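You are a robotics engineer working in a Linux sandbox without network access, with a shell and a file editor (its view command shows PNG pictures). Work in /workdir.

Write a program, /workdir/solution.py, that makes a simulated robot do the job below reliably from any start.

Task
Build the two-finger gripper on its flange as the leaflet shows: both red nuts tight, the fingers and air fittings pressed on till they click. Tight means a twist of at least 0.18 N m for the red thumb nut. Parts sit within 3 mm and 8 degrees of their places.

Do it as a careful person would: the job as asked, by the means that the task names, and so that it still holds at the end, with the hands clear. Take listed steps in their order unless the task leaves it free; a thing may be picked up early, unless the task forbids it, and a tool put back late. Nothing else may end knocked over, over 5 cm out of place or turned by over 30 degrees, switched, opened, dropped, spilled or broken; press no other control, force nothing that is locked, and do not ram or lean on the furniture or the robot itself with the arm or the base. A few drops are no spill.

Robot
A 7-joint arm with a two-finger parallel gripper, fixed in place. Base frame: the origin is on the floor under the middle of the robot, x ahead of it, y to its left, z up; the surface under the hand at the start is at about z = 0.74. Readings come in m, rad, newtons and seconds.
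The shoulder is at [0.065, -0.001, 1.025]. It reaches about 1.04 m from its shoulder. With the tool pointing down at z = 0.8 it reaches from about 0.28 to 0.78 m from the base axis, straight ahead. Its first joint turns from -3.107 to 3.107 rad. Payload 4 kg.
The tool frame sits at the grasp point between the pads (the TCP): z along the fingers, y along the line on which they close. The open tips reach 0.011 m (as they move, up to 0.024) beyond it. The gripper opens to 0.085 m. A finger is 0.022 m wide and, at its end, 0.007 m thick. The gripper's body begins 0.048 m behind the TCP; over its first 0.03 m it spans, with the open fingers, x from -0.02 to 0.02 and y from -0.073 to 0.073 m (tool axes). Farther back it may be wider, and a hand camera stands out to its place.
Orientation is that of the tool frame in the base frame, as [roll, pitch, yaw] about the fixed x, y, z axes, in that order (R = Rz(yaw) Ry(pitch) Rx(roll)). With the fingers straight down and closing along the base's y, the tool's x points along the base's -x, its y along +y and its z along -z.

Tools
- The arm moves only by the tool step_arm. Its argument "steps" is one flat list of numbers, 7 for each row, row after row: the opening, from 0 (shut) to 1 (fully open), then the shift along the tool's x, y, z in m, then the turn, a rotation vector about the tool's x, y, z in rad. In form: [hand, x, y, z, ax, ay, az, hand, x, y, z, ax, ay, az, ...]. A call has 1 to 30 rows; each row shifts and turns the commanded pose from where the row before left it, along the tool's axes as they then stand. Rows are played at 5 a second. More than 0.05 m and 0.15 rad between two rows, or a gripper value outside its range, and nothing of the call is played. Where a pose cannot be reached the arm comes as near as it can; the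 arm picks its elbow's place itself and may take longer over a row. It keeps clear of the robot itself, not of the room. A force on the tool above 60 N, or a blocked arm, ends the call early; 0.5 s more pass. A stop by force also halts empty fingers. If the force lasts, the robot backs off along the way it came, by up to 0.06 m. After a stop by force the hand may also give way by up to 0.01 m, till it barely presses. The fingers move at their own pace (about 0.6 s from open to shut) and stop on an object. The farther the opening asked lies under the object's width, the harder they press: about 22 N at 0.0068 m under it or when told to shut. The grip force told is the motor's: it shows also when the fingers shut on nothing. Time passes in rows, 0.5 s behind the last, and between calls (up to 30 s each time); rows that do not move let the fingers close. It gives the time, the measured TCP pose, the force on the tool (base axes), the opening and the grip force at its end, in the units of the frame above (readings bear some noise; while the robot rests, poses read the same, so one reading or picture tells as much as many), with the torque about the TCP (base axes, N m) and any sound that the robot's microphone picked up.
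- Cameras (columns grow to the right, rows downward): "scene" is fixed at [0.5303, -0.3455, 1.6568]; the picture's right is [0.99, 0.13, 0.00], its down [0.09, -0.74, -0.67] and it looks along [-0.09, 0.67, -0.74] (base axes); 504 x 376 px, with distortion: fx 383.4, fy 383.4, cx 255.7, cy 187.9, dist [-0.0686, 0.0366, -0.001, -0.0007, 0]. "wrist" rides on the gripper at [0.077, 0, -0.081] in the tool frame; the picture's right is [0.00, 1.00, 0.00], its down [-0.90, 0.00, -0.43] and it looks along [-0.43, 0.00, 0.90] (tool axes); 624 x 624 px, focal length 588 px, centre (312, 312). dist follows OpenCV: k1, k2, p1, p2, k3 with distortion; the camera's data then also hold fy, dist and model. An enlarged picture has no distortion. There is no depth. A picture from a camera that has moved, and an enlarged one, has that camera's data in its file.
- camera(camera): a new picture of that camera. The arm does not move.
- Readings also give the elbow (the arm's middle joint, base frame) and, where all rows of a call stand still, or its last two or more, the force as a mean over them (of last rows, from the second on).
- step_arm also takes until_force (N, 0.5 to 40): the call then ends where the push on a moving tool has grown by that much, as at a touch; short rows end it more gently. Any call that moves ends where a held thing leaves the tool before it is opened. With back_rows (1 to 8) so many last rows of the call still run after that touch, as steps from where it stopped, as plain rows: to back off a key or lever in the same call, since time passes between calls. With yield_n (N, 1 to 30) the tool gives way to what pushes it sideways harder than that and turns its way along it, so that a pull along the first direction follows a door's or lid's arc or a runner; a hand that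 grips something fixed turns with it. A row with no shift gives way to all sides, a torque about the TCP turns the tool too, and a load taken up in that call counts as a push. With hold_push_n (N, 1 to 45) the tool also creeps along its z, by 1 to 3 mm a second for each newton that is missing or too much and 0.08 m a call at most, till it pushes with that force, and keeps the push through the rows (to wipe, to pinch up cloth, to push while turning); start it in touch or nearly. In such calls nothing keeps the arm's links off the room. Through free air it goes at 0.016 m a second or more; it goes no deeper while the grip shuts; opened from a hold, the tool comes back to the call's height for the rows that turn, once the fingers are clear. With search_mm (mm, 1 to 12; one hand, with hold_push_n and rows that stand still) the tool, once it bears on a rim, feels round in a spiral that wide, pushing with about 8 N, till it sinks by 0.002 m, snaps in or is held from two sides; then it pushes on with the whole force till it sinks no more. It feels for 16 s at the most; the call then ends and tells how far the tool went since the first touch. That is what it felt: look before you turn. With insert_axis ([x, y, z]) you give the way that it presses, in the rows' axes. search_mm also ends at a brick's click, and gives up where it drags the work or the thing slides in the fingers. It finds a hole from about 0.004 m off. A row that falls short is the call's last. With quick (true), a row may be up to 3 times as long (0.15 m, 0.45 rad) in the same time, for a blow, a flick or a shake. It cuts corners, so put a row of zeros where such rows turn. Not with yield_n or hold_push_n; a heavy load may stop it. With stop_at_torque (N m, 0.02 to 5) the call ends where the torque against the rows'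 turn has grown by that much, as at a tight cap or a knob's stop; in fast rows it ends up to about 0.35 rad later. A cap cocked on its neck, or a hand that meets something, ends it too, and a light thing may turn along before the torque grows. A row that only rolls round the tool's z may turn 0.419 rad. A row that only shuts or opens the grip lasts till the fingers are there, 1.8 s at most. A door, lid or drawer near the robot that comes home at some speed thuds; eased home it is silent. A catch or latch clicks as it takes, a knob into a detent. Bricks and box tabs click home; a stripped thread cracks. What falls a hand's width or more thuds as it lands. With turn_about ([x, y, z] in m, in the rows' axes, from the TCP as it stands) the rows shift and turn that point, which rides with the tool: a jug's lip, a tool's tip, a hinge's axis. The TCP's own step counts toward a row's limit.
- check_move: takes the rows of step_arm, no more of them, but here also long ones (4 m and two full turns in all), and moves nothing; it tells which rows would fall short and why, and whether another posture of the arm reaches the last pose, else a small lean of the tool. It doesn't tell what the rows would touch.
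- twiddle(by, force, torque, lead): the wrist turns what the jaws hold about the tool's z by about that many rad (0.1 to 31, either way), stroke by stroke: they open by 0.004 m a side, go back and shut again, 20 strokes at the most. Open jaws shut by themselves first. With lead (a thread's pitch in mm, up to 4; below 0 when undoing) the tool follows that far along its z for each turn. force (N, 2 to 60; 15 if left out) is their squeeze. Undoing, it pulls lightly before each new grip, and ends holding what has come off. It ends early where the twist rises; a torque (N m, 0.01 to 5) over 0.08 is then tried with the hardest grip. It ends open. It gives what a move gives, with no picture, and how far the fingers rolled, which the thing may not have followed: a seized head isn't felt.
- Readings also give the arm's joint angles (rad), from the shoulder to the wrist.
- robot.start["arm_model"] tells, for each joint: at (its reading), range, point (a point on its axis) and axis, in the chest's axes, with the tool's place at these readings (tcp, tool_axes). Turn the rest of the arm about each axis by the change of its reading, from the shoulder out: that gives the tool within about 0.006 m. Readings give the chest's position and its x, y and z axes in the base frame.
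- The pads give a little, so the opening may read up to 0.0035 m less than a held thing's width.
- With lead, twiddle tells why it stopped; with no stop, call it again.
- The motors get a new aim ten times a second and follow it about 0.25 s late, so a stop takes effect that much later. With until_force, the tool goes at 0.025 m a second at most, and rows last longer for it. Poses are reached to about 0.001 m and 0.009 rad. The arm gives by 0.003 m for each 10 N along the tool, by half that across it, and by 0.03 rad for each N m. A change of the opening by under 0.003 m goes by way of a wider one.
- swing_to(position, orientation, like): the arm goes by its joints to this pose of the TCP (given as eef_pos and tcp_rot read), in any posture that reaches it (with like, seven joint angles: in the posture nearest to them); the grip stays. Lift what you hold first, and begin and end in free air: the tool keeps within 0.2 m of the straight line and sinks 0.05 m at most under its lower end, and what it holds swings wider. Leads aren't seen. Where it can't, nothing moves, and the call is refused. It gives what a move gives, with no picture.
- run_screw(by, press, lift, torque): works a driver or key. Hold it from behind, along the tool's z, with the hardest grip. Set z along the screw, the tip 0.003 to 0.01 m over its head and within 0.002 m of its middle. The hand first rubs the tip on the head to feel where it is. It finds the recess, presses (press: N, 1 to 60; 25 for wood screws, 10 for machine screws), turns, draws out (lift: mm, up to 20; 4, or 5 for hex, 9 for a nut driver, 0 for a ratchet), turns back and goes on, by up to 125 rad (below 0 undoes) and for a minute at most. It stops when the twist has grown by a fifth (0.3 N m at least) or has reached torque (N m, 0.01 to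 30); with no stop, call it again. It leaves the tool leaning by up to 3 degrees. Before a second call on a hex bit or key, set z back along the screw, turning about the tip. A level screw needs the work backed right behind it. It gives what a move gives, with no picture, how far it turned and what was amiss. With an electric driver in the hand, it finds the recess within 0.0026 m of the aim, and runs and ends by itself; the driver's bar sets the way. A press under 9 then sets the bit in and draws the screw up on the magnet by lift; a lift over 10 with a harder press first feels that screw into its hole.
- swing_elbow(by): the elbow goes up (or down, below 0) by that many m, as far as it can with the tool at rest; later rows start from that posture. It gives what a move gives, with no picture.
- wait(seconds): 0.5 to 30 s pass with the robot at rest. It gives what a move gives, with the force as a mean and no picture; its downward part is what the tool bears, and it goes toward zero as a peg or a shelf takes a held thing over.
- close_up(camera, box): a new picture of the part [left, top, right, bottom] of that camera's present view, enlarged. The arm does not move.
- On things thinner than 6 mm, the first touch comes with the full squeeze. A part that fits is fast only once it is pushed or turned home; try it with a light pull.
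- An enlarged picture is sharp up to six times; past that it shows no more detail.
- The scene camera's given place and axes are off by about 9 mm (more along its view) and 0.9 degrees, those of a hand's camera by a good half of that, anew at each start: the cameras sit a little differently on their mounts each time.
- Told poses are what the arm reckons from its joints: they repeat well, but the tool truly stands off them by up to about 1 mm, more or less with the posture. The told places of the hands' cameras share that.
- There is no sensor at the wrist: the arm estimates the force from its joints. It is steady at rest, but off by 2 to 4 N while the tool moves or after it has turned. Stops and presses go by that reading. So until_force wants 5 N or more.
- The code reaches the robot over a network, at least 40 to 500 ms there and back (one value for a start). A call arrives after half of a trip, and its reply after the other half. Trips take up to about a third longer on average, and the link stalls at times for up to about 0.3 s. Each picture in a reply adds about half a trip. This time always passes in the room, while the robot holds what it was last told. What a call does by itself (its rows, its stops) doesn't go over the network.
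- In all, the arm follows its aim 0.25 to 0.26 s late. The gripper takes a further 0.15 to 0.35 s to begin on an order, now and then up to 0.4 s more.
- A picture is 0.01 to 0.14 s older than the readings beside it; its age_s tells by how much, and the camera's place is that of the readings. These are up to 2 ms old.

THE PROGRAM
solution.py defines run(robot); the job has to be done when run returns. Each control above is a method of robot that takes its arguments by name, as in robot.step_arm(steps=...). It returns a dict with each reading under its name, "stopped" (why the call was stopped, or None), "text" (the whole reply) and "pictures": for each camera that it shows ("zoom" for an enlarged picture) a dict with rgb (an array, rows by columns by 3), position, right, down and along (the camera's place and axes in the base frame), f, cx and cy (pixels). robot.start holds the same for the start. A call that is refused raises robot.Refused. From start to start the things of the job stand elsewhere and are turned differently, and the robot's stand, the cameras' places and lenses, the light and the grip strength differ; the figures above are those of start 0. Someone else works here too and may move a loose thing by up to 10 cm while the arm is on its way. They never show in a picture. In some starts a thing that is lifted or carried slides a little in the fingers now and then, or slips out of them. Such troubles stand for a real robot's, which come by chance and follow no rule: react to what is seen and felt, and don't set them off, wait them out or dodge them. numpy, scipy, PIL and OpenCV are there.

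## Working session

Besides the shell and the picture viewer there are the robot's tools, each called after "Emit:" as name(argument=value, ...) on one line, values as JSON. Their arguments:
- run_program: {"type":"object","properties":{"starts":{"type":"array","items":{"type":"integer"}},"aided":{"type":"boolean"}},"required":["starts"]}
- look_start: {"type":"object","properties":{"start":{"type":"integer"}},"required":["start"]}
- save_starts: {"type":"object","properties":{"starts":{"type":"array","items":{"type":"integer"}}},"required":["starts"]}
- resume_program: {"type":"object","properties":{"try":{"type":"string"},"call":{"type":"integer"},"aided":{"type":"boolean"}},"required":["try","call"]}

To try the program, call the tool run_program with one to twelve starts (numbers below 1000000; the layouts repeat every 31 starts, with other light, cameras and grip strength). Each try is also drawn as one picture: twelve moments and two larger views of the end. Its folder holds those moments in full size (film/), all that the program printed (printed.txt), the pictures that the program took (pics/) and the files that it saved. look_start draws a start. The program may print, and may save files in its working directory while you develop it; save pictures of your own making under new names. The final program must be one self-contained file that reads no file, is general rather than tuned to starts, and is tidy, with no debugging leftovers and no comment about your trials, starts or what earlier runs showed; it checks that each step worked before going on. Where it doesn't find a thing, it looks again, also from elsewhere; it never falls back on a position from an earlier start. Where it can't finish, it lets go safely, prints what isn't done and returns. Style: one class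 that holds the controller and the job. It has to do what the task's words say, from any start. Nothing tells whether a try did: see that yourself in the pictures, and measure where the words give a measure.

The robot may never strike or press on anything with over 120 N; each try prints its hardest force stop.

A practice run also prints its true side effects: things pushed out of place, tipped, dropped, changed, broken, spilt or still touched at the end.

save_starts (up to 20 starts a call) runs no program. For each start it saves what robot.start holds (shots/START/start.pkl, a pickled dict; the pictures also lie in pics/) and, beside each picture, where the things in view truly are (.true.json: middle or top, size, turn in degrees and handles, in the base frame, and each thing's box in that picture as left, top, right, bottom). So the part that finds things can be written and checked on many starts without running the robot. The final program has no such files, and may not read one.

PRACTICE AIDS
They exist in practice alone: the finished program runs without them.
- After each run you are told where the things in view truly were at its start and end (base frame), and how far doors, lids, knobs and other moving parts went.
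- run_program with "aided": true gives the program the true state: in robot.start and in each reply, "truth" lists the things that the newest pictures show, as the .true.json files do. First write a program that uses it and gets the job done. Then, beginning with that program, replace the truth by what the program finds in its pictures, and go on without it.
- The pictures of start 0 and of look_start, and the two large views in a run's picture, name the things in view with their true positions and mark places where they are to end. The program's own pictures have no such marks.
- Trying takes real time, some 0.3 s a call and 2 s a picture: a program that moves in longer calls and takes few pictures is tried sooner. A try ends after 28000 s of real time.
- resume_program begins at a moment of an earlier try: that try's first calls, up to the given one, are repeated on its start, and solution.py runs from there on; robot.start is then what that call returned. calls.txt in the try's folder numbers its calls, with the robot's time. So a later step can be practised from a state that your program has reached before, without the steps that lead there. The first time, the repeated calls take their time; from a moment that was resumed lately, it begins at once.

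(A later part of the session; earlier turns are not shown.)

```bash
cd /workdir/dev; cat e_job.py | sed -n 700,940p; cat z_dev.py
```

```text
    def fetch(self, step):
        """Picks a part up so that it can go into its seat, after standing it up or moving it if need be."""
        for _ in range(12):
            parts = [part for part in self.loose if part.name == step.name]
            if not parts:
                raise RuntimeError("it was not found")
            plans = [(self.plan(part, step), part) for part in [part for part in parts if part.propped] or parts]
            plan, part = min(plans, key=lambda p: p[0].cost + 50 * (p[0].seat is None) if p[0] else np.inf)
            self.planned(part, plan)  # DEV
            if not part.propped and not self.inspect(part, self.look_before(part, plan)):
                continue
            if not plan:
                self.shove(part)
                continue
            self.pick(part, plan.hold)
            self.move(raised(self.aim, 20), stride=10)
            if plan.seat is not None:
                return plan.seat
            self.park(plan)
        raise RuntimeError("no way was found to take it")

    def refit_host(self, host, view, others=()):
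        """Sees where a part that can slide or turn in the housing stands now."""
        views = self.closer(view, apply(self.base @ host.place, self.models[host.name].hull))
        slide, spin = (0.4, 5 * DEG) if host.name == "pinion" else (2, 0.5 * DEG)
        spread = slide, 0.4, 0.1, 0.2 * DEG, 0.2 * DEG, spin
        found = self.refit_built(host, host.place, views, others, spread)
        if found.score < 0.8 and host.name != "pinion":
            slid = best_of([self.refit_built(host, pose(by) @ host.seat, views, others, spread) for by in range(-6, 7, 2)])
            found = slid if slid.score > found.score + 0.1 else found
        if found.score > 0.7 and found.count > 80:
            host.place = found.place

    def matched(self, step, seat):
        """The seat, shifted to suit the part that this one meshes with or goes on."""
        if step.host is None:
            return seat
        host = self.built[step.host]
        if host.name == "pinion":
            return seat @ pose(-PITCH_RADIUS * wrap(yaw_of(host.place), 30 * DEG), -RACK_PLAY)
        return pose(*apply(host.place @ inverse(host.seat), seat[:3, 3])[:2] - seat[:2, 3]) @ seat

    def hand_for(self, seat, above=0.0):
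        return self.base @ raised(seat, above) @ inverse(self.held.place)

    def height_over(self, seat):
        return apply(inverse(self.base @ seat) @ self.hand @ self.held.place, self.held.point)[2] - self.held.point[2]

    def press_home(self, step, seat):
        """Lowers the held part until it bears, and helps it on where that is safe. True if it went in."""
        drop, snaps = PARTS[step.name].drop, step.name in SNAPPING
        enough = step.entry - 1.2 if step.name == "nut" else drop + 2

        def is_in():
            return self.clicked if snaps else self.height_over(seat) < enough

        self.clicked = False
        self.move(self.hand_for(seat, step.entry + 3), stride=5)
        self.feel(self.hand_for(seat, drop or -2.5))
        if not is_in() and step.name in ("dowel", "fitting", "sensor"):
            self.inserted(step, seat, "spiral", self.height_over(seat))  # DEV
            self.read(self.robot.step_arm(steps=[0.0] * 14, hold_push_n=14 if snaps else 8, search_mm=2.5,
                                          insert_axis=(-self.hand[2, :3]).tolist()))
            self.aim = self.hand
        for force in (12, 18) if step.name not in ("rack", "nut") else ():
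            if not is_in() and self.height_over(seat) < step.entry - 1.5:
                self.inserted(step, seat, f"push {force}", self.height_over(seat))  # DEV
                self.feel(self.hand_for(seat, drop or -8), force=force)
        return is_in()

    def insert(self, step, seat):
        """Puts the held part into its seat; after each miss it looks again and aims a little aside."""
        misses = []
        while len(misses) < 7:
            self.travel(self.hand_for(seat, step.entry + 12))
            view, part = self.measure(), [(self.models[step.name], self.hand @ self.held.place)]
            if not view:
                raise RuntimeError("it cannot be made out between the fingers")
            self.refit_base(view, part)
            if step.host is not None:
                self.refit_host(self.built[step.host], view, part)
            target, points = self.matched(step, seat), self.obstacles(self.hand[:3, 3])
            if self.seating_cost(self.held, raised(target, 1.5), step.entry, points) == np.inf:
                raise RuntimeError("it has slid too far in the fingers")
            aside = likeliest_offset(misses)
            done = self.press_home(step, pose(*aside) @ target)
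            self.inserted(step, pose(*aside) @ target, aside, self.height_over(seat))  # DEV
            reached = inverse(self.base) @ self.hand @ self.held.place
            offset = apply(reached, self.held.point) - apply(target, self.held.point)
            if done:
                if abs(offset[0] + target[0, 3] - seat[0, 3]) > {"rack": 0.7, "finger": 1.8}.get(step.name, np.inf):
                    self.feel(self.hand_for(seat, 0.7 * (step.name == "rack")), stride=0.7)
                    return seat
                return target
            misses.append(offset[:2])
            self.move(raised(self.aim, step.entry + 5 - self.height_over(seat)), stride=5)
        raise RuntimeError("it does not go in")

    def tighten(self, seat):
        """Turns the nut down until the twist is well over what counts as tight; else takes it off again.

        The hand drifts while it turns, so it is set round the nut afresh whenever it is open.
        """
        centre = apply(self.base @ seat, (5 + tip_reach(self.held.width)) * UP)
        for by in [31] * 12 + [-31] * 12:
            if self.width > self.held.width + 3:
                self.feel(hand_at(centre, roll=attitude(self.aim)[1]), stride=2)
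            elif by < 0:
                break
            self.read(self.robot.twiddle(by=by, force=15, torque=0.25 if by > 0 else 0.6, lead=float(np.sign(by))))
            self.aim, self.gap = self.hand, self.width
            if self.width < self.held.width / 2:
                raise RuntimeError("it slipped out of the fingers")
            if by > 0 and "torque asked for" in str(self.reply["stopped"]):
                return
        self.grip(0)
        raise RuntimeError("it does not get tight")

    def is_home(self, name, place, seat):
        """Whether a part at a pose, given in the flange's axes, sits in the seat."""
        model, error = self.models[name], inverse(seat) @ place
        twist = 0 if name in ("pinion", "fitting") else wrap(yaw_of(error), PARTS[name].period * DEG)
        return ((np.abs(apply(error, model.middle) - model.middle) < (2.5, 2.5, 4)).all()
                and error[2, 2] > np.cos(6 * DEG) and abs(twist) < 7.6 * DEG)

    def is_seated(self, part, view):
        """Fits a part that was put in, and tells whether it sits in its place."""
        self.refit_base(view)
        corners = apply(self.base @ raised(part.place, 2), self.models[part.name].hull)
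        found = self.refit_built(part, part.place, self.closer(view, corners))
        seated = found.score > 0.55 and self.is_home(part.name, found.place, part.seat)
        if seated:
            part.place = pose(*found.place[:2, 3], part.seat[2, 3], yaw_of(found.place))
        return seated

    # ----- the steps

    def lying_in_seat(self, step):
        """The loose part of a step that has come to lie in its seat, or a nut on its stud; else None."""
        heights = (0, 5) if step.name == "nut" else (0,) if self.clicked or step.name not in SNAPPING else ()
        for part, height in product(self.loose, heights):
            place = inverse(self.base) @ part.place
            if part.name == step.name and self.is_home(part.name, place, raised(step.seat, height)):
                return part
        return None

    def put_in(self, step):
        """Fetches the part of a step, puts it in, and checks that it sits there."""
        there = self.lying_in_seat(step)
        if there and step.name != "nut":
            self.loose = [other for other in self.loose if other is not there]
            return self.built.append(Record(name=step.name, seat=step.seat, place=inverse(self.base) @ there.place))
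        if step.name in ("housing", "finger"):
            view = self.look_at(apply(self.base, (0, 0, 20)), 220)
            self.refit_base(view)
            if step.host is not None:
                self.refit_host(self.built[step.host], view)
        if there:
            there.place = self.base @ step.seat
            plan = self.plan_seating(self.holds(there), step)
            if not plan:
                raise RuntimeError("the fingers cannot get at it")
            self.pick(there, plan.hold)
        seat = step.seat if there else self.fetch(step)
        part = Record(name=step.name, seat=seat, place=seat if there else self.insert(step, seat))
        if step.name == "nut":
            self.tighten(seat)
        self.built.append(part)
        self.release(5)
        if step.name == "nut":
            self.unwind()
        self.grip(85)
        if not self.is_seated(part, self.look()) and not any(
                self.is_seated(part, view) for view in self.look_round(apply(self.base, seat[:3, 3]))):
            self.built.pop()
            raise RuntimeError("it does not sit in its place")

    def recover(self):
        """Gets clear after a trouble, and sets down what is still in the hand."""
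        if self.held and self.width < self.held.width / 2:
            self.held = None
        if not self.held:
            self.grip(self.width + 6)
        self.straighten()
        if self.held:
            self.park()

    def do(self, number):
        """Does a step of the leaflet; after a trouble it gets clear, looks again and starts anew."""
        self.clicked = False
        for attempt in range(ATTEMPTS):
            try:
                if attempt:
                    self.recover()
                if self.base is None:
                    self.find_flange()
                if attempt or self.table is None:
                    self.survey(attempt)
                if len(self.built) == number:
                    self.put_in(LEAFLET[number])
                return
            except (RuntimeError, self.robot.Refused) as trouble:
                print(f"Step {number + 1}, {LEAFLET[number].name}: {trouble}")
                self.shunned.append(self.goal)
        raise RuntimeError(f"the {LEAFLET[number].name} could not be fitted")

    def withdraw(self):
        """Lets go of what is held, on the table if that can be done, and takes the hand clear."""
        for _ in range(3):
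            with suppress(RuntimeError, self.robot.Refused):
                self.recover()
                return self.move(raised(self.aim, max(0, TABLE + 220 - self.aim[2, 3])))
        with suppress(RuntimeError, self.robot.Refused):
            if self.held:
                self.feel(raised(self.aim, TABLE - self.aim[2, 3]), stride=3)
                self.release(10)

    def review(self):
        """Looks at the finished gripper, and names the outer parts that are not seen in their places."""
        doubtful = [part for part in self.built if part.name not in ("housing", "pinion", "rack", "dowel")]
        for side in (-60, -60), (60, -60), (0, 70):
            if doubtful:
                view = self.look_at(apply(self.base, (*side, 30)), 260)
                doubtful = [part for part in doubtful if not self.is_seated(part, view)]
        if doubtful:
            print(f"Not seen in place at the end: {', '.join(part.name for part in doubtful)}.")

    def run(self):
        try:
            for number in range(len(LEAFLET)):
                self.do(number)
            self.review()
        except (RuntimeError, self.robot.Refused) as trouble:
            left = ", ".join(step.name for step in LEAFLET[len(self.built):]) or "none"
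            print(f"Stopped: {trouble}. Parts not fitted: {left}.")
        self.withdraw()


def run(robot):
    Builder(robot).run()


import pickle, time
TRUE = {'parts block':('block',(0,0),0),'gripper housing':('housing',(0,-13.5),0),'brass pinion':('pinion',(0,0),0),'gripper cover':('cover',(0,0),0),'toothed rack':('rack',(0,-2),0),'dowel pin':('dowel',(0,0),0),'finger tip':('tip',(0,0),0),'jaw sensor':('sensor',(0,0),0),'snap-on finger':('finger',(0,9.5),0),'red thumb nut':('nut',(0,0),0),'air fitting':('fitting',(0,0),30)}
def true_part(t):
    n,c,a=TRUE[t['name']]
    return Record(name=n,place=pose(t['centre'][0]*1000,t['centre'][1]*1000,740,t['yaw']*DEG)@pose(-c[0],-c[1],0,a*DEG))
import glob,os
def load(run):
    d=sorted(glob.glob(f'/workdir/runs/{run}*'))[0];L=pickle.load(open(d+'/log.pkl','rb'))
    for i,(n,kw,rep) in enumerate(L):
        for c,p in rep.get('pictures',{}).items():
            if 'file' in p and 'rgb' not in p: p['rgb']=cv2.imread(p['file'] if p['file'][0]=='/' else d+'/'+p['file'])[...,::-1].copy();p['file']=os.path.join(d,p['file'])
    return L
class Tap:
    def __init__(s,robot,resume=None):
        s.r=robot;s.Refused=robot.Refused if robot else KeyError;s.n=0
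        s.old=load(resume[0])[:resume[1]+1] if resume else []
        s.start=s.old[0][2] if resume else robot.start
        s.log=[('start',{},s.start)]
    def __getattr__(s,name):
        def call(**kw):
            if s.n+1<len(s.old):
                if name=='step_arm' and s.old[s.n+1][0]!=name: return [r for _,_,r in s.old[:s.n+1] if 'eef_pos' in r][-1]
                while name!='step_arm' and s.old[s.n+1][0]=='step_arm' and s.n+2<len(s.old): s.n+=1;s.log.append(s.old[s.n])
            s.n+=1
            if s.n<len(s.old):
                assert s.old[s.n][0]==name,(s.n,name,s.old[s.n][0])
                rep=s.old[s.n][2]
                if isinstance(rep.get('refused'),str): s.log.append(s.old[s.n]);raise s.Refused(rep['refused'])
            else:
                try: rep=getattr(s.r,name)(**kw)
                except s.Refused as e:
                    s.log.append((name,kw,{'refused':str(e)}));raise
                for c,p in rep.get('pictures',{}).items():
                    p['file']=f'p{s.n:03d}.png';cv2.imwrite(p['file'],np.ascontiguousarray(np.asarray(p['rgb'])[...,::-1]))
            s.log.append((name,kw,{k:({c:{a:b for a,b in p.items() if a!='rgb'} for c,p in v.items()} if k=='pictures' else v) for k,v in rep.items()}))
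            return rep
        return call
def draw(view,items,gamma=0.7):
    im=(255*(view.rgb/255)**gamma).astype('u1').copy()
    for i,(m,T) in enumerate(items):
        p,_=seen_edges(m,T,view,[],most=600)
        for u in project(view,apply(T,p)):
            if 0<=u[0]<im.shape[1]-1 and 0<=u[1]<im.shape[0]-1: cv2.circle(im,(int(u[0]*16),int(u[1]*16)),12,(255,0,255),-1,cv2.LINE_AA,4)
    return im

import traceback
def say(*a):
    with open('dev.txt','a') as f: print(*a,file=f)
class Dev(Builder):
    def note(s,label,result,model,views,prior,axes=np.eye(3)):
        d=(apply(result.place,model.middle)-apply(prior,model.middle))@axes
        say(f'#{s.robot.n} {label}: score {result.score:.2f} n {getattr(result,"count",0)} d',np.round(d,2),np.round(turn_between(prior,result.place)@axes/DEG,1))
        if label!='base' and 'guess' not in label or result.score<0.6: cv2.imwrite(f'o{s.robot.n:03d}_{label.split("[")[0].replace(" ","_")}.jpg',draw(views[-1],[(model,result.place)])[...,::-1])
    def read(s,reply):
        super().read(reply)
        if reply.get('heard') or (reply.get('stopped') and 'as was asked' not in reply['stopped']):
            say(f'#{s.robot.n}   t {reply["t"]} heard {reply.get("heard")} stop {reply.get("stopped")} gap {s.width:.1f} at',np.round(s.hand[:3,3]),'F',reply['ft_force'])
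    def planned(s,part,plan):
        if not plan: return say(f'#{s.robot.n} PLAN {part.name} none',np.round(part.place[:3,3]))
        h=part.place@inverse(plan.hold.place);e=(s.base@plan.seat if plan.seat is not None else plan.place)@inverse(plan.hold.place)
        say(f'#{s.robot.n} PLAN {part.name} t {s.reply["t"]} at',np.round(part.place[:3,3]),f'up {part.place[2,2]:.2f} cost {plan.hold.cost:.1f}/{plan.cost:.1f} gap {plan.hold.gap} pt {plan.hold.point} lean {np.arccos(min(1,-h[2,2]))/DEG:.0f}/{np.arccos(min(1,-e[2,2]))/DEG:.0f} roll {attitude(h)[1]/DEG:.0f}/{attitude(e)[1]/DEG:.0f}','PARK' if plan.seat is None else '')
    def pushed(s,part,push):
        say(f'#{s.robot.n} PUSH {part.name}',np.round(part.place[:3,3]),push and (round(push.cost,1),np.round(push.hand[:3,3]),'way',np.round(push.shift@s.base[:3,:3],2),round(attitude(push.hand)[1]/DEG),'lean',round(np.arccos(min(1,-push.hand[2,2]))/DEG)))
    def inserted(s,step,target,aside,height):
        say(f'#{s.robot.n} INSERT {step.name} aside {aside} height {height:.2f} clicked {s.clicked} shift',np.round(target[:2,3]-step.seat[:2,3],2),'off',np.round((inverse(s.base@target)@s.hand@s.held.place)[:2,3],2),'F',s.reply['ft_force'])
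        if not isinstance(aside,str) and height>PARTS[step.name].drop+2 and not (step.name=='nut' and height<7.7): print(f'miss {step.name} {height:.1f}',end='; ')
    def seen(s,name,r): s.scores=getattr(s,'scores',[])+[round(float(r.score),2)]
    def survey(s,round_=0):
        s.scores=[];t=time.process_time();super().survey(round_)
        if not os.path.exists('table.pkl'): pickle.dump(s.table,open('table.pkl','wb'))
        say(f'#{s.robot.n} SURVEY',round_,f'cpu {time.process_time()-t:.0f}',' '.join(f'{p.name}({p.place[0,3]:.0f},{p.place[1,3]:.0f}'+(f' up{p.place[2,2]:.1f}' if p.place[2,2]<0.99 else '')+(f' PROPPED z{p.place[2,3]:.0f}' if p.propped else '')+f'){sc}' for p,sc in zip(s.loose,s.scores+[''])))
    def find_propped(s,step,faint,views,round_):
        pickle.dump((s.robot.n,{k:v for k,v in vars(s).items() if k not in ('robot','models','rests','table','free')}),open(f'prop{s.robot.n}.pkl','wb'))
        say(f'#{s.robot.n} FIND PROPPED faint',np.round(faint));super().find_propped(step,faint,views,round_)
    def calibrate(s,view):
        ok=super().calibrate(view);say('CAL',ok,np.round(s.camera[:3,3],2));return ok
    def pick(s,part,hold):
        super().pick(part,hold);say(f'#{s.robot.n} picked gap {s.width:.1f} force {s.reply["finger_force"]}')
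    def recover(s):
        pickle.dump(s.robot.log,open('log.pkl','wb'));say(f'#{s.robot.n} RECOVER');super().recover()
    def do(s,number):
        st={k:v for k,v in vars(s).items() if k not in ('robot','models','rests','table')}
        pickle.dump((s.robot.n,st),open(f'state{len(s.built):02d}.pkl','wb'))
        try: super().do(number)
        except RuntimeError:
            if not SKIP: raise
            say('GIVE UP',number);print('GIVE UP',number);raise
    def tighten(s,seat):
        if STUD and not s.__dict__.get('studded'):
            s.studded=True;s.read(s.robot.twiddle(by=STUD,force=15,torque=0.25,lead=1.0));s.aim,s.gap=s.hand,s.width;s.held=None
            say(f'#{s.robot.n} FORCED STUD');raise RuntimeError('forced stud')
        super().tighten(seat)
    def insert(s,step,seat):
        k=len(s.built);rng=s.__dict__.setdefault('rng',np.random.default_rng(int(s.base[0,3]*1000)));done=s.__dict__.setdefault('dropped',set())
        if k not in done and DROPS:
            done.add(k);mode=DROPS(k,rng)
            if mode=='table':
                s.move(raised(s.aim,50));s.move(s.aim@turn([rng.uniform(-15,15)*DEG,rng.uniform(10,50)*DEG*(1 if (s.aim@turn([0,.3,0]))[2,0]>(s.aim@turn([0,-.3,0]))[2,0] else -1),0]))
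            if mode=='carry':
                goal=s.hand_for(seat,max(step.entry+12,60-seat[2,3],(110-seat[2,3])*(k>9)));s.move(raised(s.aim,max(45,goal[2,3]-s.aim[2,3])));s.spare_elbow(goal)
                path=path_between(s.aim,raised(goal,s.aim[2,3]-goal[2,3]),30);cut=int(rng.integers(1,len(path)+1));rows=[]
                for i,(a,c) in enumerate(zip([s.aim]+path,path)):
                    d=inverse(a)@c;rows+=[(s.width+12)/85*(i>=cut-1),*d[:3,3]/1000,*turn_between(np.eye(4),d)]
                s.gap=s.width+12;s.held=None;s.read(s.robot.step_arm(steps=[float(v) for v in rows[:210]]));s.aim=s.hand
            if mode=='assembly':
                s.travel(s.hand_for(pose(rng.uniform(-40,40),rng.uniform(-40,30))@seat,max(step.entry+12,45-seat[2,3],(95-seat[2,3])*(k>9))))
            if mode:
                say(f'#{s.robot.n} FORCED DROP',step.name,mode,np.round(s.hand[:3,3]));s.held=None;s.grip(s.width+12);s.robot.wait(seconds=2);raise RuntimeError('forced drop '+mode)
        return super().insert(step,seat)
RESUME=None;DROPS=None;SKIP=False;STUD=0
def run(robot):
    np.set_printoptions(suppress=True,linewidth=200,legacy='1.25')
    robot=Tap(robot)
    if RESUME: robot.start=pickle.load(open('/workdir/shots/0/start.pkl','rb'))
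    b=Dev(robot)
    try:
        if RESUME:
            d=glob.glob(f'/workdir/runs/{RESUME[0]}*')[0]
            n,st=pickle.load(open(f'{d}/state{RESUME[1]:02d}.pkl','rb'));vars(b).update(st);b.table=pickle.load(open(f'{d}/table.pkl','rb'));robot.n=n
            for k in range(RESUME[1],RESUME[2]): b.do(k)
        else: b.run()
    except Exception: traceback.print_exc()
    finally:
        pickle.dump(robot.log,open('log.pkl','wb'));print('END t',b.reply['t'],'calls',robot.n,'built',len(b.built))
```

```bash
cd /workdir/runs; ls 039_start316 | head -100; grep -n -i "fitting" 039_start316/dev.txt | cut -c1-260; cat 039_start316/printed.txt | tail -20
```

```text
calls.txt
dev.txt
film
film.png
log.pkl
o050_loose_housing.jpg
o057_held_housing.jpg
o064_built_housing.jpg
o068_loose_pinion.jpg
o076_held_pinion.jpg
o083_built_pinion.jpg
o087_loose_rack.jpg
o095_held_rack.jpg
o096_built_pinion.jpg
o103_built_rack.jpg
o108_loose_rack.jpg
o116_held_rack.jpg
o117_built_pinion.jpg
o124_built_rack.jpg
o128_loose_dowel.jpg
o136_held_dowel.jpg
o143_built_dowel.jpg
o147_loose_dowel.jpg
o155_held_dowel.jpg
o162_built_dowel.jpg
o165_loose_cover.jpg
o172_held_cover.jpg
o178_built_cover.jpg
o182_loose_nut.jpg
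o190_held_nut.jpg
o203_built_nut.jpg
o207_loose_nut.jpg
o215_held_nut.jpg
o228_built_nut.jpg
o232_built_rack.jpg
o236_loose_finger.jpg
o244_held_finger.jpg
o245_built_rack.jpg
o252_built_finger.jpg
o256_built_rack.jpg
o260_loose_finger.jpg
o268_held_finger.jpg
o269_built_rack.jpg
o276_built_finger.jpg
o280_loose_tip.jpg
o288_held_tip.jpg
o289_built_finger.jpg
o296_built_tip.jpg
o300_loose_tip.jpg
o308_held_tip.jpg
o309_built_finger.jpg
o316_built_tip.jpg
o321_loose_fitting.jpg
o325_loose_fitting.jpg
o333_held_fitting.jpg
o340_built_fitting.jpg
o344_loose_fitting.jpg
o352_held_fitting.jpg
o359_built_fitting.jpg
o363_loose_sensor.jpg
o366_loose_sensor.jpg
o374_held_sensor.jpg
o381_built_sensor.jpg
o385_built_cover.jpg
o386_built_nut.jpg
o387_built_nut.jpg
o388_built_finger.jpg
o389_built_finger.jpg
o390_built_tip.jpg
o391_built_tip.jpg
o392_built_fitting.jpg
o393_built_fitting.jpg
o394_built_sensor.jpg
p001.png
p005.png
p006.png
p007.png
p010.png
p013.png
p016.png
p019.png
p022.png
p025.png
p028.png
p031.png
p034.png
p037.png
p040.png
p043.png
p046.png
p050.png
p057.png
p064.png
p067.png
p068.png
p075.png
p076.png
p082.png
p083.png
p086.png
2:#43 SURVEY 0 cpu 15 block(114,447)0.94 housing(262,569)0.94 cover(602,179)0.96 nut(216,298)0.97 nut(491,258)0.93 tip(533,298)1.0 tip(473,352)0.99 pinion(361,183)0.94 sensor(430,224)0.92 fitting(6,473)0.78 fitting(224,416)0.77 finger(323,257)0.91 finger(452,1
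149:#316 PLAN fitting t 837.8 at [  6. 473. 740.] up 1.00 cost 0.0/10.3 gap 25.5 pt (0, 0, 15.5) lean 0/1 roll 7/4 
150:#320 guess fitting[0.89, 0.89, 0.18, 0.16, 0.89, 0.89, 0.88, 0.89, 0.86, 0.73]: score 0.89 n 123 d [ 0.09 -0.04 -0.  ] [  0.   -0.  -11.1]
151:#321 loose fitting[(0.95,650),(0.95,650),(0.95,650),(0.95,650),(0.95,650),(0.95,650),(0.95,650),(0.68,650)]: score 0.95 n 650 d [ 0.04 -0.02 -0.01] [ -0.   -0.  -13.1]
152:#321 PLAN fitting t 845.6 at [  6. 473. 740.] up 1.00 cost 0.0/10.3 gap 25.5 pt (0, 0, 15.5) lean 0/1 roll -6/4 
153:#324 guess fitting[0.88, 0.88, 0.17, 0.14, 0.87, 0.88, 0.88, 0.87, 0.87, 0.69]: score 0.88 n 125 d [-0.07 -0.01 -0.01] [ 0.  0. -1.]
154:#325 loose fitting[(0.93,602),(0.93,602),(0.93,602),(0.93,602),(0.93,602),(0.93,602),(0.93,602),(0.93,602)]: score 0.93 n 602 d [-0.01  0.04  0.02] [ 0. -0. -0.]
156:#333 held fitting: score 0.89 n 568 d [-0.04  0.02 -0.02] [-0.1 -0.6 -0.1]
159:#335 INSERT fitting aside [0. 0.] height -0.21 clicked True shift [0. 0.] off [0.3  0.32] F [0.3, 0.8, 0.0]
162:#340 built fitting: score 0.93 n 556 d [ 0.1  -0.25 -0.4 ] [-0.6  0.1  0.1]
163:#340 PLAN fitting t 875.4 at [224. 416. 740.] up 1.00 cost 0.1/9.9 gap 25.5 pt (0, 0, 15.5) lean 0/0 roll -24/-4 
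164:#343 guess fitting[0.9, 0.91, 0.19, 0.16, 0.9, 0.91, 0.91, 0.89, 0.83, 0.74]: score 0.91 n 121 d [-0.06 -0.29 -0.01] [-0.  -0.  -5.5]
165:#344 loose fitting[(0.92,652),(0.92,652),(0.92,652),(0.92,652),(0.92,652),(0.92,652),(0.92,652),(0.7,652)]: score 0.92 n 652 d [-0.06 -0.24 -0.01] [-0.  -0.  -4.9]
167:#352 held fitting: score 0.78 n 646 d [-0.18 -0.02  0.08] [ 0.2 -0.4 -0.5]
170:#354 INSERT fitting aside [0. 0.] height -0.03 clicked True shift [0. 0.] off [ 0.16 -0.17] F [-0.6, -0.8, 6.4]
173:#359 built fitting: score 0.95 n 578 d [ 0.28 -0.33 -0.33] [ -0.5   0.1 -15.1]
201:#392 built fitting: score 0.93 n 572 d [ 0.13  0.56 -0.31] [-0.4  0.   0.1]
203:#393 built fitting: score 0.97 n 462 d [-0.1   0.32  0.9 ] [-0.3 -0.2  0. ]
END t 947.0 calls 397 built 16
```

```bash
cd /workdir/runs/039_start316; sed -n 160,176p dev.txt | cut -c1-240; sed -n '352,362p' calls.txt | cut -c1-300; python3 -c "
import cv2,numpy as np
ims=[cv2.resize(cv2.imread(f),(520,520)) for f in ['o344_loose_fitting.jpg','o352_held_fitting.jpg','o359_built_fitting.jpg','o333_held_fitting.jpg','o340_built_fitting.jpg','o393_built_fitting.jpg']]
cv2.imwrite('/tmp/m.png',np.vstack([np.hstack(ims[:3]),np.hstack(ims[3:])]))"; cat /workdir/dev/c_models.py | sed -n 1,152p
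```

```text
#336   t 871.3 heard pop stop None gap 20.9 at [359. 311. 800.] F [-0.4, 0.2, 0.4]
#339 base: score 0.97 n 459 d [0.32 0.29 0.24] [-0.1  0.1  0.2]
#340 built fitting: score 0.93 n 556 d [ 0.1  -0.25 -0.4 ] [-0.6  0.1  0.1]
#340 PLAN fitting t 875.4 at [224. 416. 740.] up 1.00 cost 0.1/9.9 gap 25.5 pt (0, 0, 15.5) lean 0/0 roll -24/-4 
#343 guess fitting[0.9, 0.91, 0.19, 0.16, 0.9, 0.91, 0.91, 0.89, 0.83, 0.74]: score 0.91 n 121 d [-0.06 -0.29 -0.01] [-0.  -0.  -5.5]
#344 loose fitting[(0.92,652),(0.92,652),(0.92,652),(0.92,652),(0.92,652),(0.92,652),(0.92,652),(0.7,652)]: score 0.92 n 652 d [-0.06 -0.24 -0.01] [-0.  -0.  -4.9]
#347 picked gap 15.8 force 25.5
#352 held fitting: score 0.78 n 646 d [-0.18 -0.02  0.08] [ 0.2 -0.4 -0.5]
#352 base: score 0.89 n 449 d [-0.43 -0.29 -0.38] [-0.   0.  -0.1]
#354   t 898.0 heard snap stop None gap 15.5 at [310. 359. 802.] F [-0.6, -0.8, 6.4]
#354 INSERT fitting aside [0. 0.] height -0.03 clicked True shift [0. 0.] off [ 0.16 -0.17] F [-0.6, -0.8, 6.4]
#355   t 899.7 heard pop stop None gap 20.2 at [310. 359. 802.] F [0.1, 0.6, -0.6]
#358 base: score 0.97 n 462 d [0.51 0.54 0.1 ] [-0.  0.  0.]
#359 built fitting: score 0.95 n 578 d [ 0.28 -0.33 -0.33] [ -0.5   0.1 -15.1]
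#359 PLAN sensor t 903.6 at [430. 224. 740.] up 1.00 cost 0.0/0.1 gap 23.2 pt (0, 0, 28.5) lean 0/0 roll 1/-0 
#362 guess sensor[0.87, 0.88, 0.28, 0.87]: score 0.88 n 168 d [ 0.07 -0.31 -0.  ] [ -0.   -0.  -12.6]
#363 loose sensor[(0.88,712),(0.88,714),(0.88,712)]: score 0.88 n 712 d [ 0.01 -0.37 -0.01] [ 0.  -0.  -8.2]
352 892.2 s close_up
353 894.6 s step_arm
354 898.0 s step_arm
355 899.7 s step_arm
356 902.0 s step_arm
357 903.6 s step_arm
358 903.8 s camera
359 904.1 s close_up
360 906.0 s step_arm
361 908.2 s step_arm
362 908.5 s camera


# ------------------------------------------------------ the things and the hand

HALF_TURN = pose(yaw=np.pi)
DOWN = frame(np.diag([-1.0, 1.0, -1.0]))
SHOULDER = np.array([60.0, 0.0, 1025.0])
UPPER_ARM, FOREARM = 421.0, 314.0


def twice(pieces):
    """The pieces and their copies half a turn round."""
    return pieces + [(apply(HALF_TURN, low), apply(HALF_TURN, high), colour) for low, high, colour in pieces]


def shapes():
    """The pieces of each thing. It stands on z = 0, but the flange has its top face there."""
    flange = prism(plate(-99.65, 99.65, -65.8, 45.6), -16, -1, "grey")
    flange += twice(prism(disc(6, 68), -1, 18.3, "black") + prism(disc(6, 68), 18.3, 34, "steel", head=1))
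    for x, y in (-90, -56), (90, -56), (-90, 36), (90, 36):
        flange += prism(disc(9, x, y), -1, 0.3, "black")
    block = prism(plate(-100, 100, -22, 22), 0, 13.3, "brass")
    for x, bore in zip(range(-80, 81, 40), (12.7, 8.6, 8.6, 10.7, 10.7)):
        block += prism(disc(bore, x), 3, 13.3)
    housing = (prism(plate(-80, 80, -29, 29, 6), 0, 17.6, "steel")
               + prism(plate(-48, 48, -56, -20, 5), 0, 17.6, "steel")
               + twice(prism(disc(10.45, 42), 5.6, 17.6) + prism(disc(6.65, 68), 0, 17.6)
                       + prism(plate(-34.5, 46.5, 9.85, 23.45), 5.9, 17.6))
               + prism(disc(8.55, 34, -43), 6, 17.6) + prism(disc(8.55, -34, -43), 6, 17.6)
               + prism(disc(12.7, 0, -43), 5.6, 17.6) + prism(disc(29.3), 5.9, 17.6)
               + prism(disc(7), 3, 16.9, "steel", head=1.3))
    tooth = np.array([(9, -1.38), (11.17, -1.56), (13.55, -0.53), (13.55, 0.53), (11.17, 1.56), (9, 1.38)])
    pinion = prism(disc(18.9), 0, 11.24, "brass")
    for k in range(12):
        pinion += prism(tooth, 0, 11.24, "brass", at=pose(yaw=k * 30 * DEG))
    tooth = np.array([(-0.71, -8.2), (0.71, -8.2), (2.5, -4.22), (-2.5, -4.22)])
    rack = (prism(plate(-30, 30, -4.22, 4.22), 0, 11.2, "steel")
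            + prism(plate(11, 29, -4, 4), 11.2, 20.5, "steel", head=0.8)
            + prism(plate(14, 26, -3, 3), 20.5, 29.5, "steel", head=1.2))
    for k in range(8):
        rack += prism(tooth, 0, 11.2, "steel", at=pose(0.29 + (k - 3.5) * 2 * np.pi))
    return {
        "flange": flange,
        "block": block,
        "housing": housing,
        "pinion": pinion + prism(disc(7.9), 0, 11.24),
        "rack": rack,
        "dowel": prism(disc(10), 0, 19.55, "black", foot=1.2, head=1.2),
        "cover": prism(plate(-80, 80, -29, 29, 6), 0, 7.5, "blue") + twice(
            prism(disc(10.67, 42), 0, 7.5) + prism(disc(6.75, 68), 0, 7.5) + prism(plate(6, 46, 14.1, 23.5), 0, 7.5)),
        "nut": prism(disc(11.9), 0, 4.8, "red") + prism(disc(25.6), 4.8, 14.8, "red") + prism(disc(6.7), 0, 14.8),
        "finger": prism(plate(-9.94, 9.94, -8.2, 26.8, 2), 0, 10, "black") + prism(plate(-6.4, 6.4, 15.4, 22.2), 0, 10)
        + prism(plate(-7.92, 7.92, -7.92, 7.92, 0.8), 10, 37.3, "black")
        + prism(plate(-5, 5, -5, 5), 37.3, 49, "black", head=1.2),
        "tip": prism(plate(-10, 10, -10, 10, 2), 0, 17.9, "orange") + prism(plate(-5.4, 5.4, -5.4, 5.4), 0, 12),
        "fitting": prism(disc(7.9), 0, 7.9, "brass", foot=0.8) + prism(disc(16.06, sides=6), 7.9, 17, "brass")
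        + prism(disc(12.5), 17, 25.2, "brass") + prism(disc(13.1), 25.2, 28.9, "blue") + prism(disc(4.4), 25.2, 28.9),
        "sensor": prism(disc(12), 0, 22, "steel", foot=1.5) + prism(disc(13.25), 22, 34, "green", head=1.5),
    }


def tip_reach(gap):
    """How far the fingertips stand out beyond the TCP at an opening."""
    return np.sqrt(57.5 ** 2 - (gap / 2 - 5.5) ** 2) - 33


def pads(gap):
    tip, upright = tip_reach(gap), turn([np.pi / 2, 0, 0])
    outline = np.vstack([plate(-11, 11, tip - 30, tip, 5)[:12], [(-11, tip - 37.5), (11, tip - 37.5)]])
    return twice(prism(outline, gap / 2, gap / 2 + 1.55, "black", at=upright)
                 + prism(outline, gap / 2 + 1.55, gap / 2 + 6.6, "grey", at=upright))


def links(gap):
    tip = tip_reach(gap)
    return twice(prism(plate(-7, 7, gap / 2 + 6.5, gap / 2 + 14), tip - 38, tip - 6, "black")
                 + prism(plate(-19.5, 19.5, gap / 2 + 1, gap / 2 + 35), tip - 80, tip - 40, "black"))


def hand_boxes(gap):
    """Boxes (low and high corner, in the tool's axes) round the fingers, the palm, the wrist and the camera."""
    tip, side = tip_reach(gap), gap / 2
    finger = np.array([(-11, side, tip - 38, 11, side + 6.6, tip), (-7, side, tip - 10, 7, side + 10.3, tip - 5.7),
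                       (-7, side, tip - 40, 7, side + 14, tip - 10), (-20, side, tip - 80, 20, side + 35, tip - 40)])
    return np.vstack([finger, finger[:, [0, 4, 2, 3, 1, 5]] * [1, -1, 1, 1, -1, 1], (-20, -70, -78, 20, 70, -48),
                      (-46, -65, -350, 46, 65, -78), (40, -32, -140, 105, 32, -62)])


def clearance(hand, boxes, points):
    """The least distance (up to 15) of the points from the boxes of the hand; below zero where they meet."""
    local, least = apply(inverse(hand), points), 15.0
    local = local[((local > boxes[:, :3].min(0) - 15) & (local < boxes[:, 3:].max(0) + 15)).all(1)]
    for box in boxes:
        outside = np.maximum(box[:3] - local, local - box[3:]).max(1)
        least = min(least, outside.min(initial=least))
    return least


def lowest(hand, gap):
    """The heights of the lowest point of the pads and of the rest of the hand."""
    heights = hand[2, 3] + (hand_boxes(gap).reshape(-1, 2, 3) * hand[2, :3]).min(1).sum(1)
    return heights[[0, 4]].min(), heights[-3:].min()


def attitude(hand):
    """The hand's lean from straight down (a rotation vector) and its roll from 'camera outward'."""
    lean = unit(np.cross(-UP, hand[:3, 2])) * np.arccos(np.clip(-hand[2, 2], -1, 1))
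    return lean, wrap(yaw_of(turn(-lean) @ hand @ DOWN) + np.pi - azimuth(hand[:3, 3]) - 20 * DEG) + 20 * DEG


def hand_at(position, lean=(0, 0, 0), roll=0.0):
    return pose(*position) @ turn(lean) @ pose(yaw=roll - np.pi + azimuth(position)) @ DOWN


def leaning_out(position, angle):
    return hand_at(position, angle * np.cross(unit(np.r_[position[:2], 0]), UP))


def wrist_of(hand):
    """Where the wrist is, as seen from the shoulder."""
    return apply(hand, (0, 0, -310)) - SHOULDER


def strain(hand):
    """Zero where the arm takes the pose with ease; it grows past the limits of its reach and its joints.

    The wrist always stays bent downwards, since it could flip over on its way through straight.
    """
    wrist = wrist_of(hand)
    stretch, level, roll = np.linalg.norm(wrist), np.hypot(*wrist[:2]), attitude(hand)[1] / DEG
    crook = np.arccos(np.clip((stretch ** 2 + FOREARM ** 2 - UPPER_ARM ** 2) / (2 * FOREARM * stretch), -1, 1))
    slope = np.arctan2(level, wrist[2]) + crook
    bent = inverse(pose(yaw=azimuth(wrist)) @ turn((0, slope, 0))) @ hand
    twist = wrap(np.arctan2(bent[2, 1], bent[2, 0]) - roll * DEG) / DEG + roll
    return max(0, stretch - 726, 260 - level, azimuth(wrist) / DEG - 105,
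               max(roll, twist) - 175, -135 - min(roll, twist),
               np.arccos(bent[2, 2]) / DEG - 105, 8 - np.arcsin(bent[0, 2]) / DEG)


def path_between(start, goal, stride):
    """Poses on the straight line to the goal, a row apart, rolling the way that the wrist allows."""
    (lean0, roll0), (lean1, roll1) = attitude(start), attitude(goal)
    if angle_between(start, goal) < 0.5:
        roll1 = roll0 + wrap(roll1 - roll0)
    shift = goal[:3, 3] - start[:3, 3]
    count = max(1, int(np.ceil(np.linalg.norm(shift) / stride - 1e-6)), int(abs(roll1 - roll0) / 0.15))
    while True:
        path = [hand_at(start[:3, 3] + t * shift, lean0 + t * (lean1 - lean0), roll0 + t * (roll1 - roll0))
                for t in np.linspace(0, 1, count + 1)]
        if all(angle_between(a, b) < 0.14 for a, b in zip(path, path[1:])):
            return path[1:]
        count += 1
```

View /tmp/m.png

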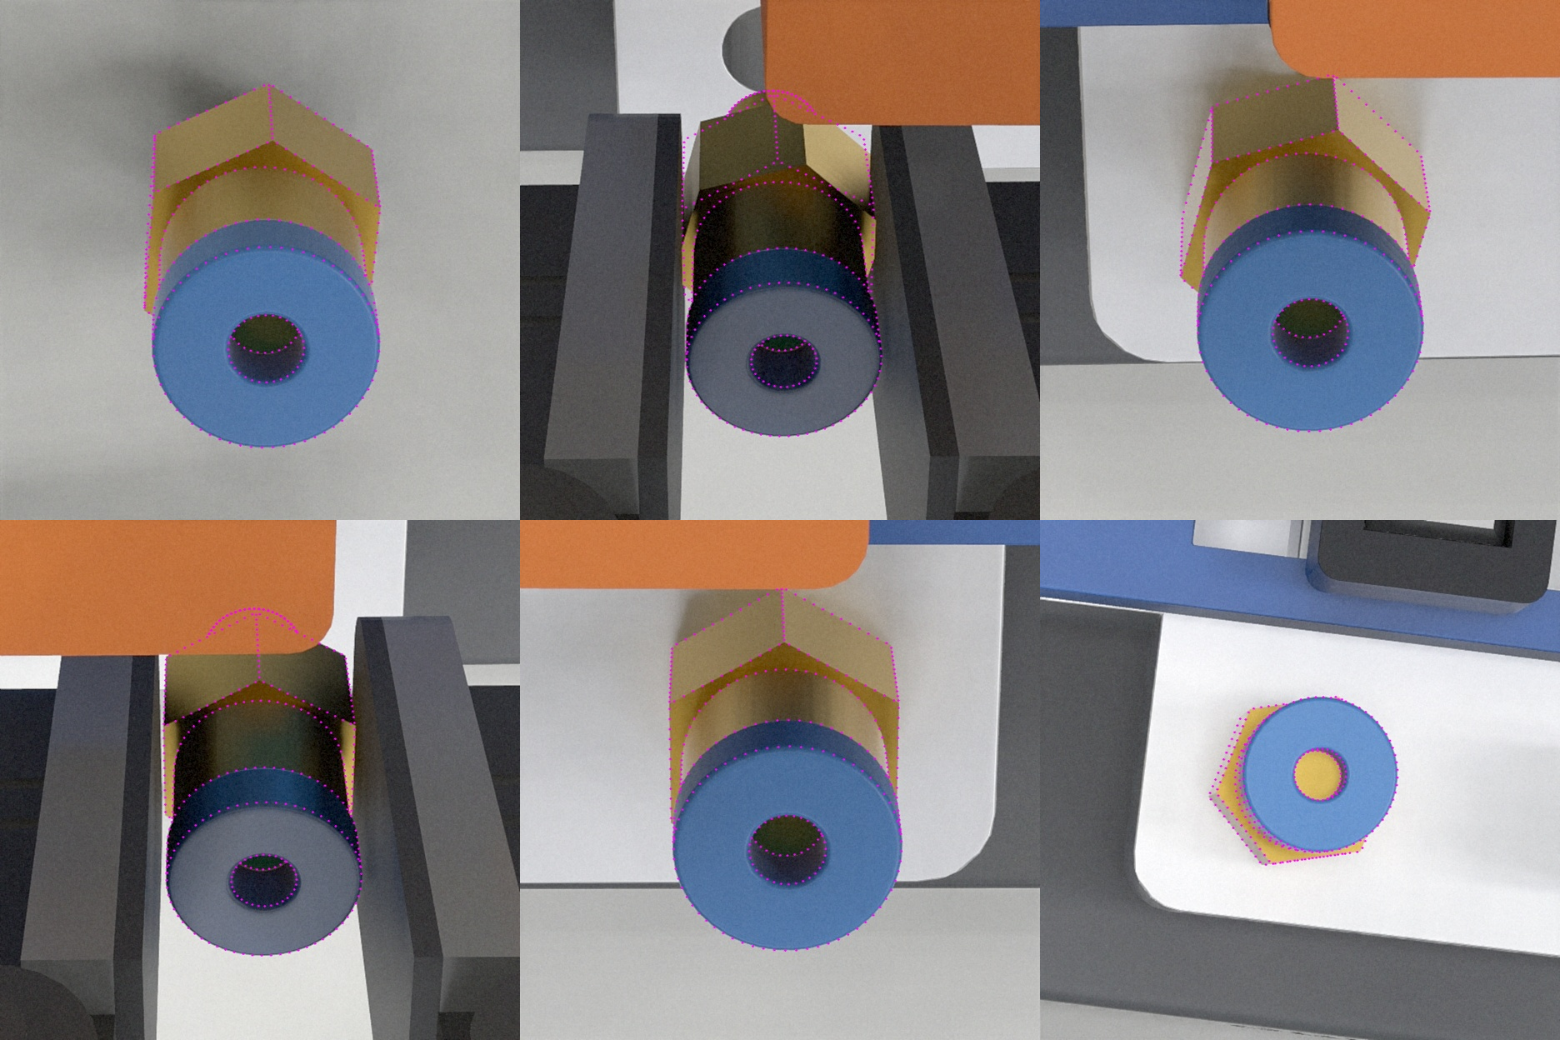

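```bash
cd /workdir/dev; cat ld.py; cat d_vision.py | sed -n 60,187p
```

```text
import numpy as np,json,glob,pickle,os,sys
for f in ('a_head','b_solid','c_models','d_vision','d2_find','e_job','z_dev'): exec(open(f'/workdir/dev/{f}.py').read())
np.set_printoptions(suppress=True,linewidth=200,precision=2)
def sheet(ims,cols=3,out='/tmp/m.png',size=None):
    if size: ims=[cv2.resize(i,(size,size),interpolation=cv2.INTER_AREA) for i in ims]
    ims=list(ims)+[np.zeros_like(ims[0])]*(-len(ims)%cols)
    cv2.imwrite(out,np.vstack([np.hstack(ims[i:i+cols]) for i in range(0,len(ims),cols)])[...,::-1])
def load_old(run):
    d=sorted(glob.glob(f'/workdir/runs/{run}*'))[0];L=pickle.load(open(d+'/log.pkl','rb'))
    fs=sorted(glob.glob(f'{d}/pics/*.png'),key=lambda f:int(os.path.basename(f).split('_')[0]))
    ps=[p for n,kw,rep in L[1:] for c,p in rep.get('pictures',{}).items()]
    for p,f in zip(ps[::-1],fs[::-1]): p['rgb']=cv2.imread(f)[...,::-1].copy()
    return L
def hand_of(l): return frame(Rotation.from_euler('xyz',l['tcp_rot']).as_matrix(),np.array(l['eef_pos'])*1000)
def last_reading(L,i):
    while 'eef_pos' not in L[i][2]: i-=1
    return L[i][2]
def aims(L):
    a=hand_of(L[0][2]);out=[a]
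    for n,kw,rep in L[1:]:
        if n=='step_arm':
            for r in np.reshape(kw['steps'],(-1,7)): a=a@pose(*r[1:4]*1000)@turn(r[4:])
            if rep['stopped']: a=hand_of(rep)
        out.append(a)
    return out
class Replay:
    class Refused(Exception): pass
    def __init__(s,L,n=0): s.L=L;s.n=n;s.start=L[0][2]
    def __getattr__(s,name):
        def call(**kw):
            s.n+=1
            assert s.L[s.n][0]==name,(s.n,s.L[s.n][0],name)
            return s.L[s.n][2]
        return call
def survey_of(run):
    L=load(run);dev=L[0][2]['dev'];V=[]
    for i,(n,kw,rep) in enumerate(L):
        if n=='camera': V.append(view_of(rep['pictures']['wrist'],hand_of(last_reading(L,i))@dev['camera']))
    s=int(run.split('start')[1])%31
    T=[true_part(t) for t in json.load(open(f'/workdir/shots/{s}/pics/000_scene.true.json'))['things']]
    return V,dev,T
def builder_at(run,k):
    L=load(run);d=sorted(glob.glob(f'/workdir/runs/{run}*'))[0]
    class R:
        start=L[0][2];n=0
    b=Dev(R);n,st=pickle.load(open(f'{d}/state{k:02d}.pkl','rb'));vars(b).update(st)
    if os.path.exists(f'{d}/table.pkl'): b.table=pickle.load(open(f'{d}/table.pkl','rb'))
    return b,L
def view_at(b,L,i):
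    r=last_reading(L,i);h=hand_of(r);w=r['finger_gap']*1000;pic=L[i][2]['pictures']
    v=view_of(pic.get('wrist') or pic['zoom'],h@b.camera);v.fingers=[(solid(pads(w)+links(w),spacing=30),h)];return v
def survey_views(b,L,end,count=10):
    I=[i for i in range(end+1) if L[i][0]=='camera'][-count:]
    return [view_at(b,L,i) for i in I]
    return points[keep], along[keep]


def edge_normals(view, world, along):
    pixels = project(view, world)
    return pixels, unit(project(view, world + 0.1 * along) - pixels)[:, ::-1] * [1, -1]


def edge_peaks(view, pixels, normals, step, reach=9):
    """Offsets (px) and strengths (0 to 1) of the sharp steps of colour across each edge point."""
    offsets = np.arange(-reach - 2, reach + 3) * step
    line = pixels[:, None] + offsets[:, None] * normals[:, None]
    if ("blur", step) not in view.cache:
        view.cache["blur", step] = (256 * blurred(view, 0.7 * step)).astype("u2")
    tangent = normals[:, None, ::-1] * [1, -1]
    profile = np.mean([sample(view.cache["blur", step], line + k * step * tangent) for k in (-1.5, 0, 1.5)], 0) / 256
    change = np.linalg.norm(profile[:, 2:] - profile[:, :-2], axis=2)
    left, top, right = change[:, :-2], change[:, 1:-1], change[:, 2:]
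    peak = (top > left) & (top >= right) & within(view, line[:, 2:-2], 1)
    bend = np.maximum(2 * top - left - right, 1e-6)
    sharp = np.maximum(np.minimum(top, 3 * bend) - 3.5 / np.sqrt(step), 0)
    strength = peak * sharp / (sharp + 3 + 0.08 * profile[:, 2:-2].mean(2))
    return offsets[2:-2] + np.where(peak, 0.5 * step * (right - left) / bend, 0), strength


def nearest_peak(offsets, strength, predicted, width):
    miss = offsets - predicted[:, None]
    weight = strength * np.exp(-0.5 * (miss / width) ** 2)
    rows, best = np.arange(len(miss)), weight.argmax(1)
    return miss[rows, best], weight[rows, best]


def fit(model, place, views, others=(), slack=2.0, spread=(5, 5, 1, 0.2 * DEG, 0.2 * DEG, 10 * DEG),
        axes=np.eye(3), prior=None, most=500):
    """Fits the model's edges to the views, from a pose that is up to slack mm off.

    spread holds the deviations (three shifts, three turns, in axes) from the prior pose to expect.
    The result has the pose, the count of the edge points in view and the share of them that was found (score).
    """
    prior = place if prior is None else prior
    stiffness = 1 / np.square(spread)
    scales = [v.f / np.linalg.norm(apply(place, model.middle) - v.camera[:3, 3]) for v in views]
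    stages = int(np.clip(np.ceil(np.log2(slack * max(scales) / 4)), 0, 4))
    result = Record(place=place, score=0.0, count=0)
    for stage in [*range(stages, -1, -1), 0]:
        data = []
        for view, scale in zip(views, scales):
            step = 2.0 ** max(0, round(stage + np.log2(scale / max(scales))))
            points, along = seen_edges(model, place, view, others, most)
            if len(points):
                pixels, normals = edge_normals(view, apply(place, points), along @ place[:3, :3].T)
                data.append((view, step, points, pixels, normals, *edge_peaks(view, pixels, normals, step)))
        if not data:
            return result
        for width in (1.5, 1.0, 0.8) if result.count and not stage else (4, 3, 2.2, 1.6, 1.2, 1.0):
            middle = apply(place, model.middle)
            normal = np.diag(stiffness)
            pull = -stiffness * np.r_[(middle - apply(prior, model.middle)) @ axes, turn_between(prior, place) @ axes]
            found = []
            for view, step, points, pixels, normals, offsets, strength in data:
                world = apply(place, points)
                now = project(view, world)
                predicted = ((now - pixels) * normals).sum(1)
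                miss, weight = nearest_peak(offsets, strength, predicted, width * step)
                found.append(np.minimum(1, 3 * nearest_peak(offsets, strength, predicted, 1.2 * step)[1]))
                depth = (world - view.camera[:3, 3]) @ view.camera[:3, 2]
                shift = np.c_[view.f * normals, -((now - view.centre) * normals).sum(1)] / depth[:, None]
                shift = shift @ view.camera[:3, :3].T
                rows = np.c_[shift @ axes, np.cross(world - middle, shift) @ axes]
                weight = weight * min(1, 40 / len(points)) / (0.6 * width * step) ** 2
                normal = normal + rows.T @ (weight[:, None] * rows)
                pull = pull + rows.T @ (weight * miss)
            change = np.linalg.solve(normal, pull)
            place = pose(*axes @ change[:3]) @ turned_about(place, middle, axes @ change[3:])
        found = np.concatenate(found)
        result = Record(place=place, score=found.mean(), count=len(found))
    return result


def edge_maps(view, step):
    """For eight directions, how much of a sharp edge there is near each pixel of a view shrunk by step."""
    if ("maps", step) not in view.cache:
        small = cv2.resize(view.rgb.astype("f4"), None, fx=1 / step, fy=1 / step, interpolation=cv2.INTER_AREA)
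        fine, wide = cv2.GaussianBlur(small, (0, 0), 0.8), cv2.GaussianBlur(small, (0, 0), 2.5)
        detail = fine - 0.8 * wide
        dx, dy = cv2.Sobel(detail, -1, 1, 0) / 4, cv2.Sobel(detail, -1, 0, 1) / 4
        xx, xy, yy = (dx * dx).sum(2), (dx * dy).sum(2), (dy * dy).sum(2)
        angle = np.arctan2(2 * xy, xx - yy) / 2
        sharp = np.sqrt(xx + yy)
        crest = sharp > 0.6 * cv2.dilate(sharp, np.ones((5, 5)))
        sharp = np.maximum(sharp - 3 / np.sqrt(step), 0)
        strength = crest * sharp / (sharp + 2 + 0.04 * fine.mean(2))
        if view.ignored is not None:
            ignored = cv2.resize(view.ignored.astype("f4"), strength.shape[::-1], interpolation=cv2.INTER_AREA)
            strength *= 1 - 0.8 * ignored
        maps = [strength * np.cos(angle - k * np.pi / 8) ** 8 for k in range(8)]
        view.cache["maps", step] = np.array([75 * m + 175 * cv2.dilate(m, np.ones((3, 3))) for m in maps], "u1")
    return view.cache["maps", step]


def search(model, places, view, reach, grain=1.0, others=(), level=True, keep=3):
    """Tries each pose shifted by up to reach mm, in steps of about grain mm: the best few poses.

    A level shift keeps the height; otherwise it is across the line of sight.
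    """
    eye = view.camera[:3, 3]
    scale = view.f / np.linalg.norm(apply(places[0], model.middle) - eye)
    step = int(np.clip(round(grain * scale), 1, 12))
    span = int(np.ceil(reach * scale / step))
    maps = np.pad(edge_maps(view, step), ((0, 0), (span, span), (span, span)))
    windows = np.lib.stride_tricks.sliding_window_view(maps, (2 * span + 1, 2 * span + 1), (1, 2))
    found = []
    for place in places:
        points, along = seen_edges(model, place, view, others, most=120)
        if len(points) < 12:
            continue
        pixels, normals = edge_normals(view, apply(place, points), along @ place[:3, :3].T)
        u, v = np.minimum((pixels + 0.5) // step, np.array(windows.shape[2:0:-1]) - 1).astype(int).T
        direction = np.round(np.arctan2(normals[:, 1], normals[:, 0]) * 8 / np.pi).astype(int) % 8
        score = windows[direction, v, u].sum(0, "i4") / (len(points) + 8)
        shift = (np.array(np.unravel_index(score.argmax(), score.shape))[::-1] - span) * step
        middle = apply(place, model.middle)
        pixel = project(view, middle) + shift
        moved = on_plane(view, pixel, middle[2]) if level else eye + rays_of(view, pixel) * np.linalg.norm(middle - eye)
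        found.append((score.max(), pose(*(moved - middle)) @ place))
    return [place for _, place in sorted(found, key=lambda f: -f[0])[:keep]]
```

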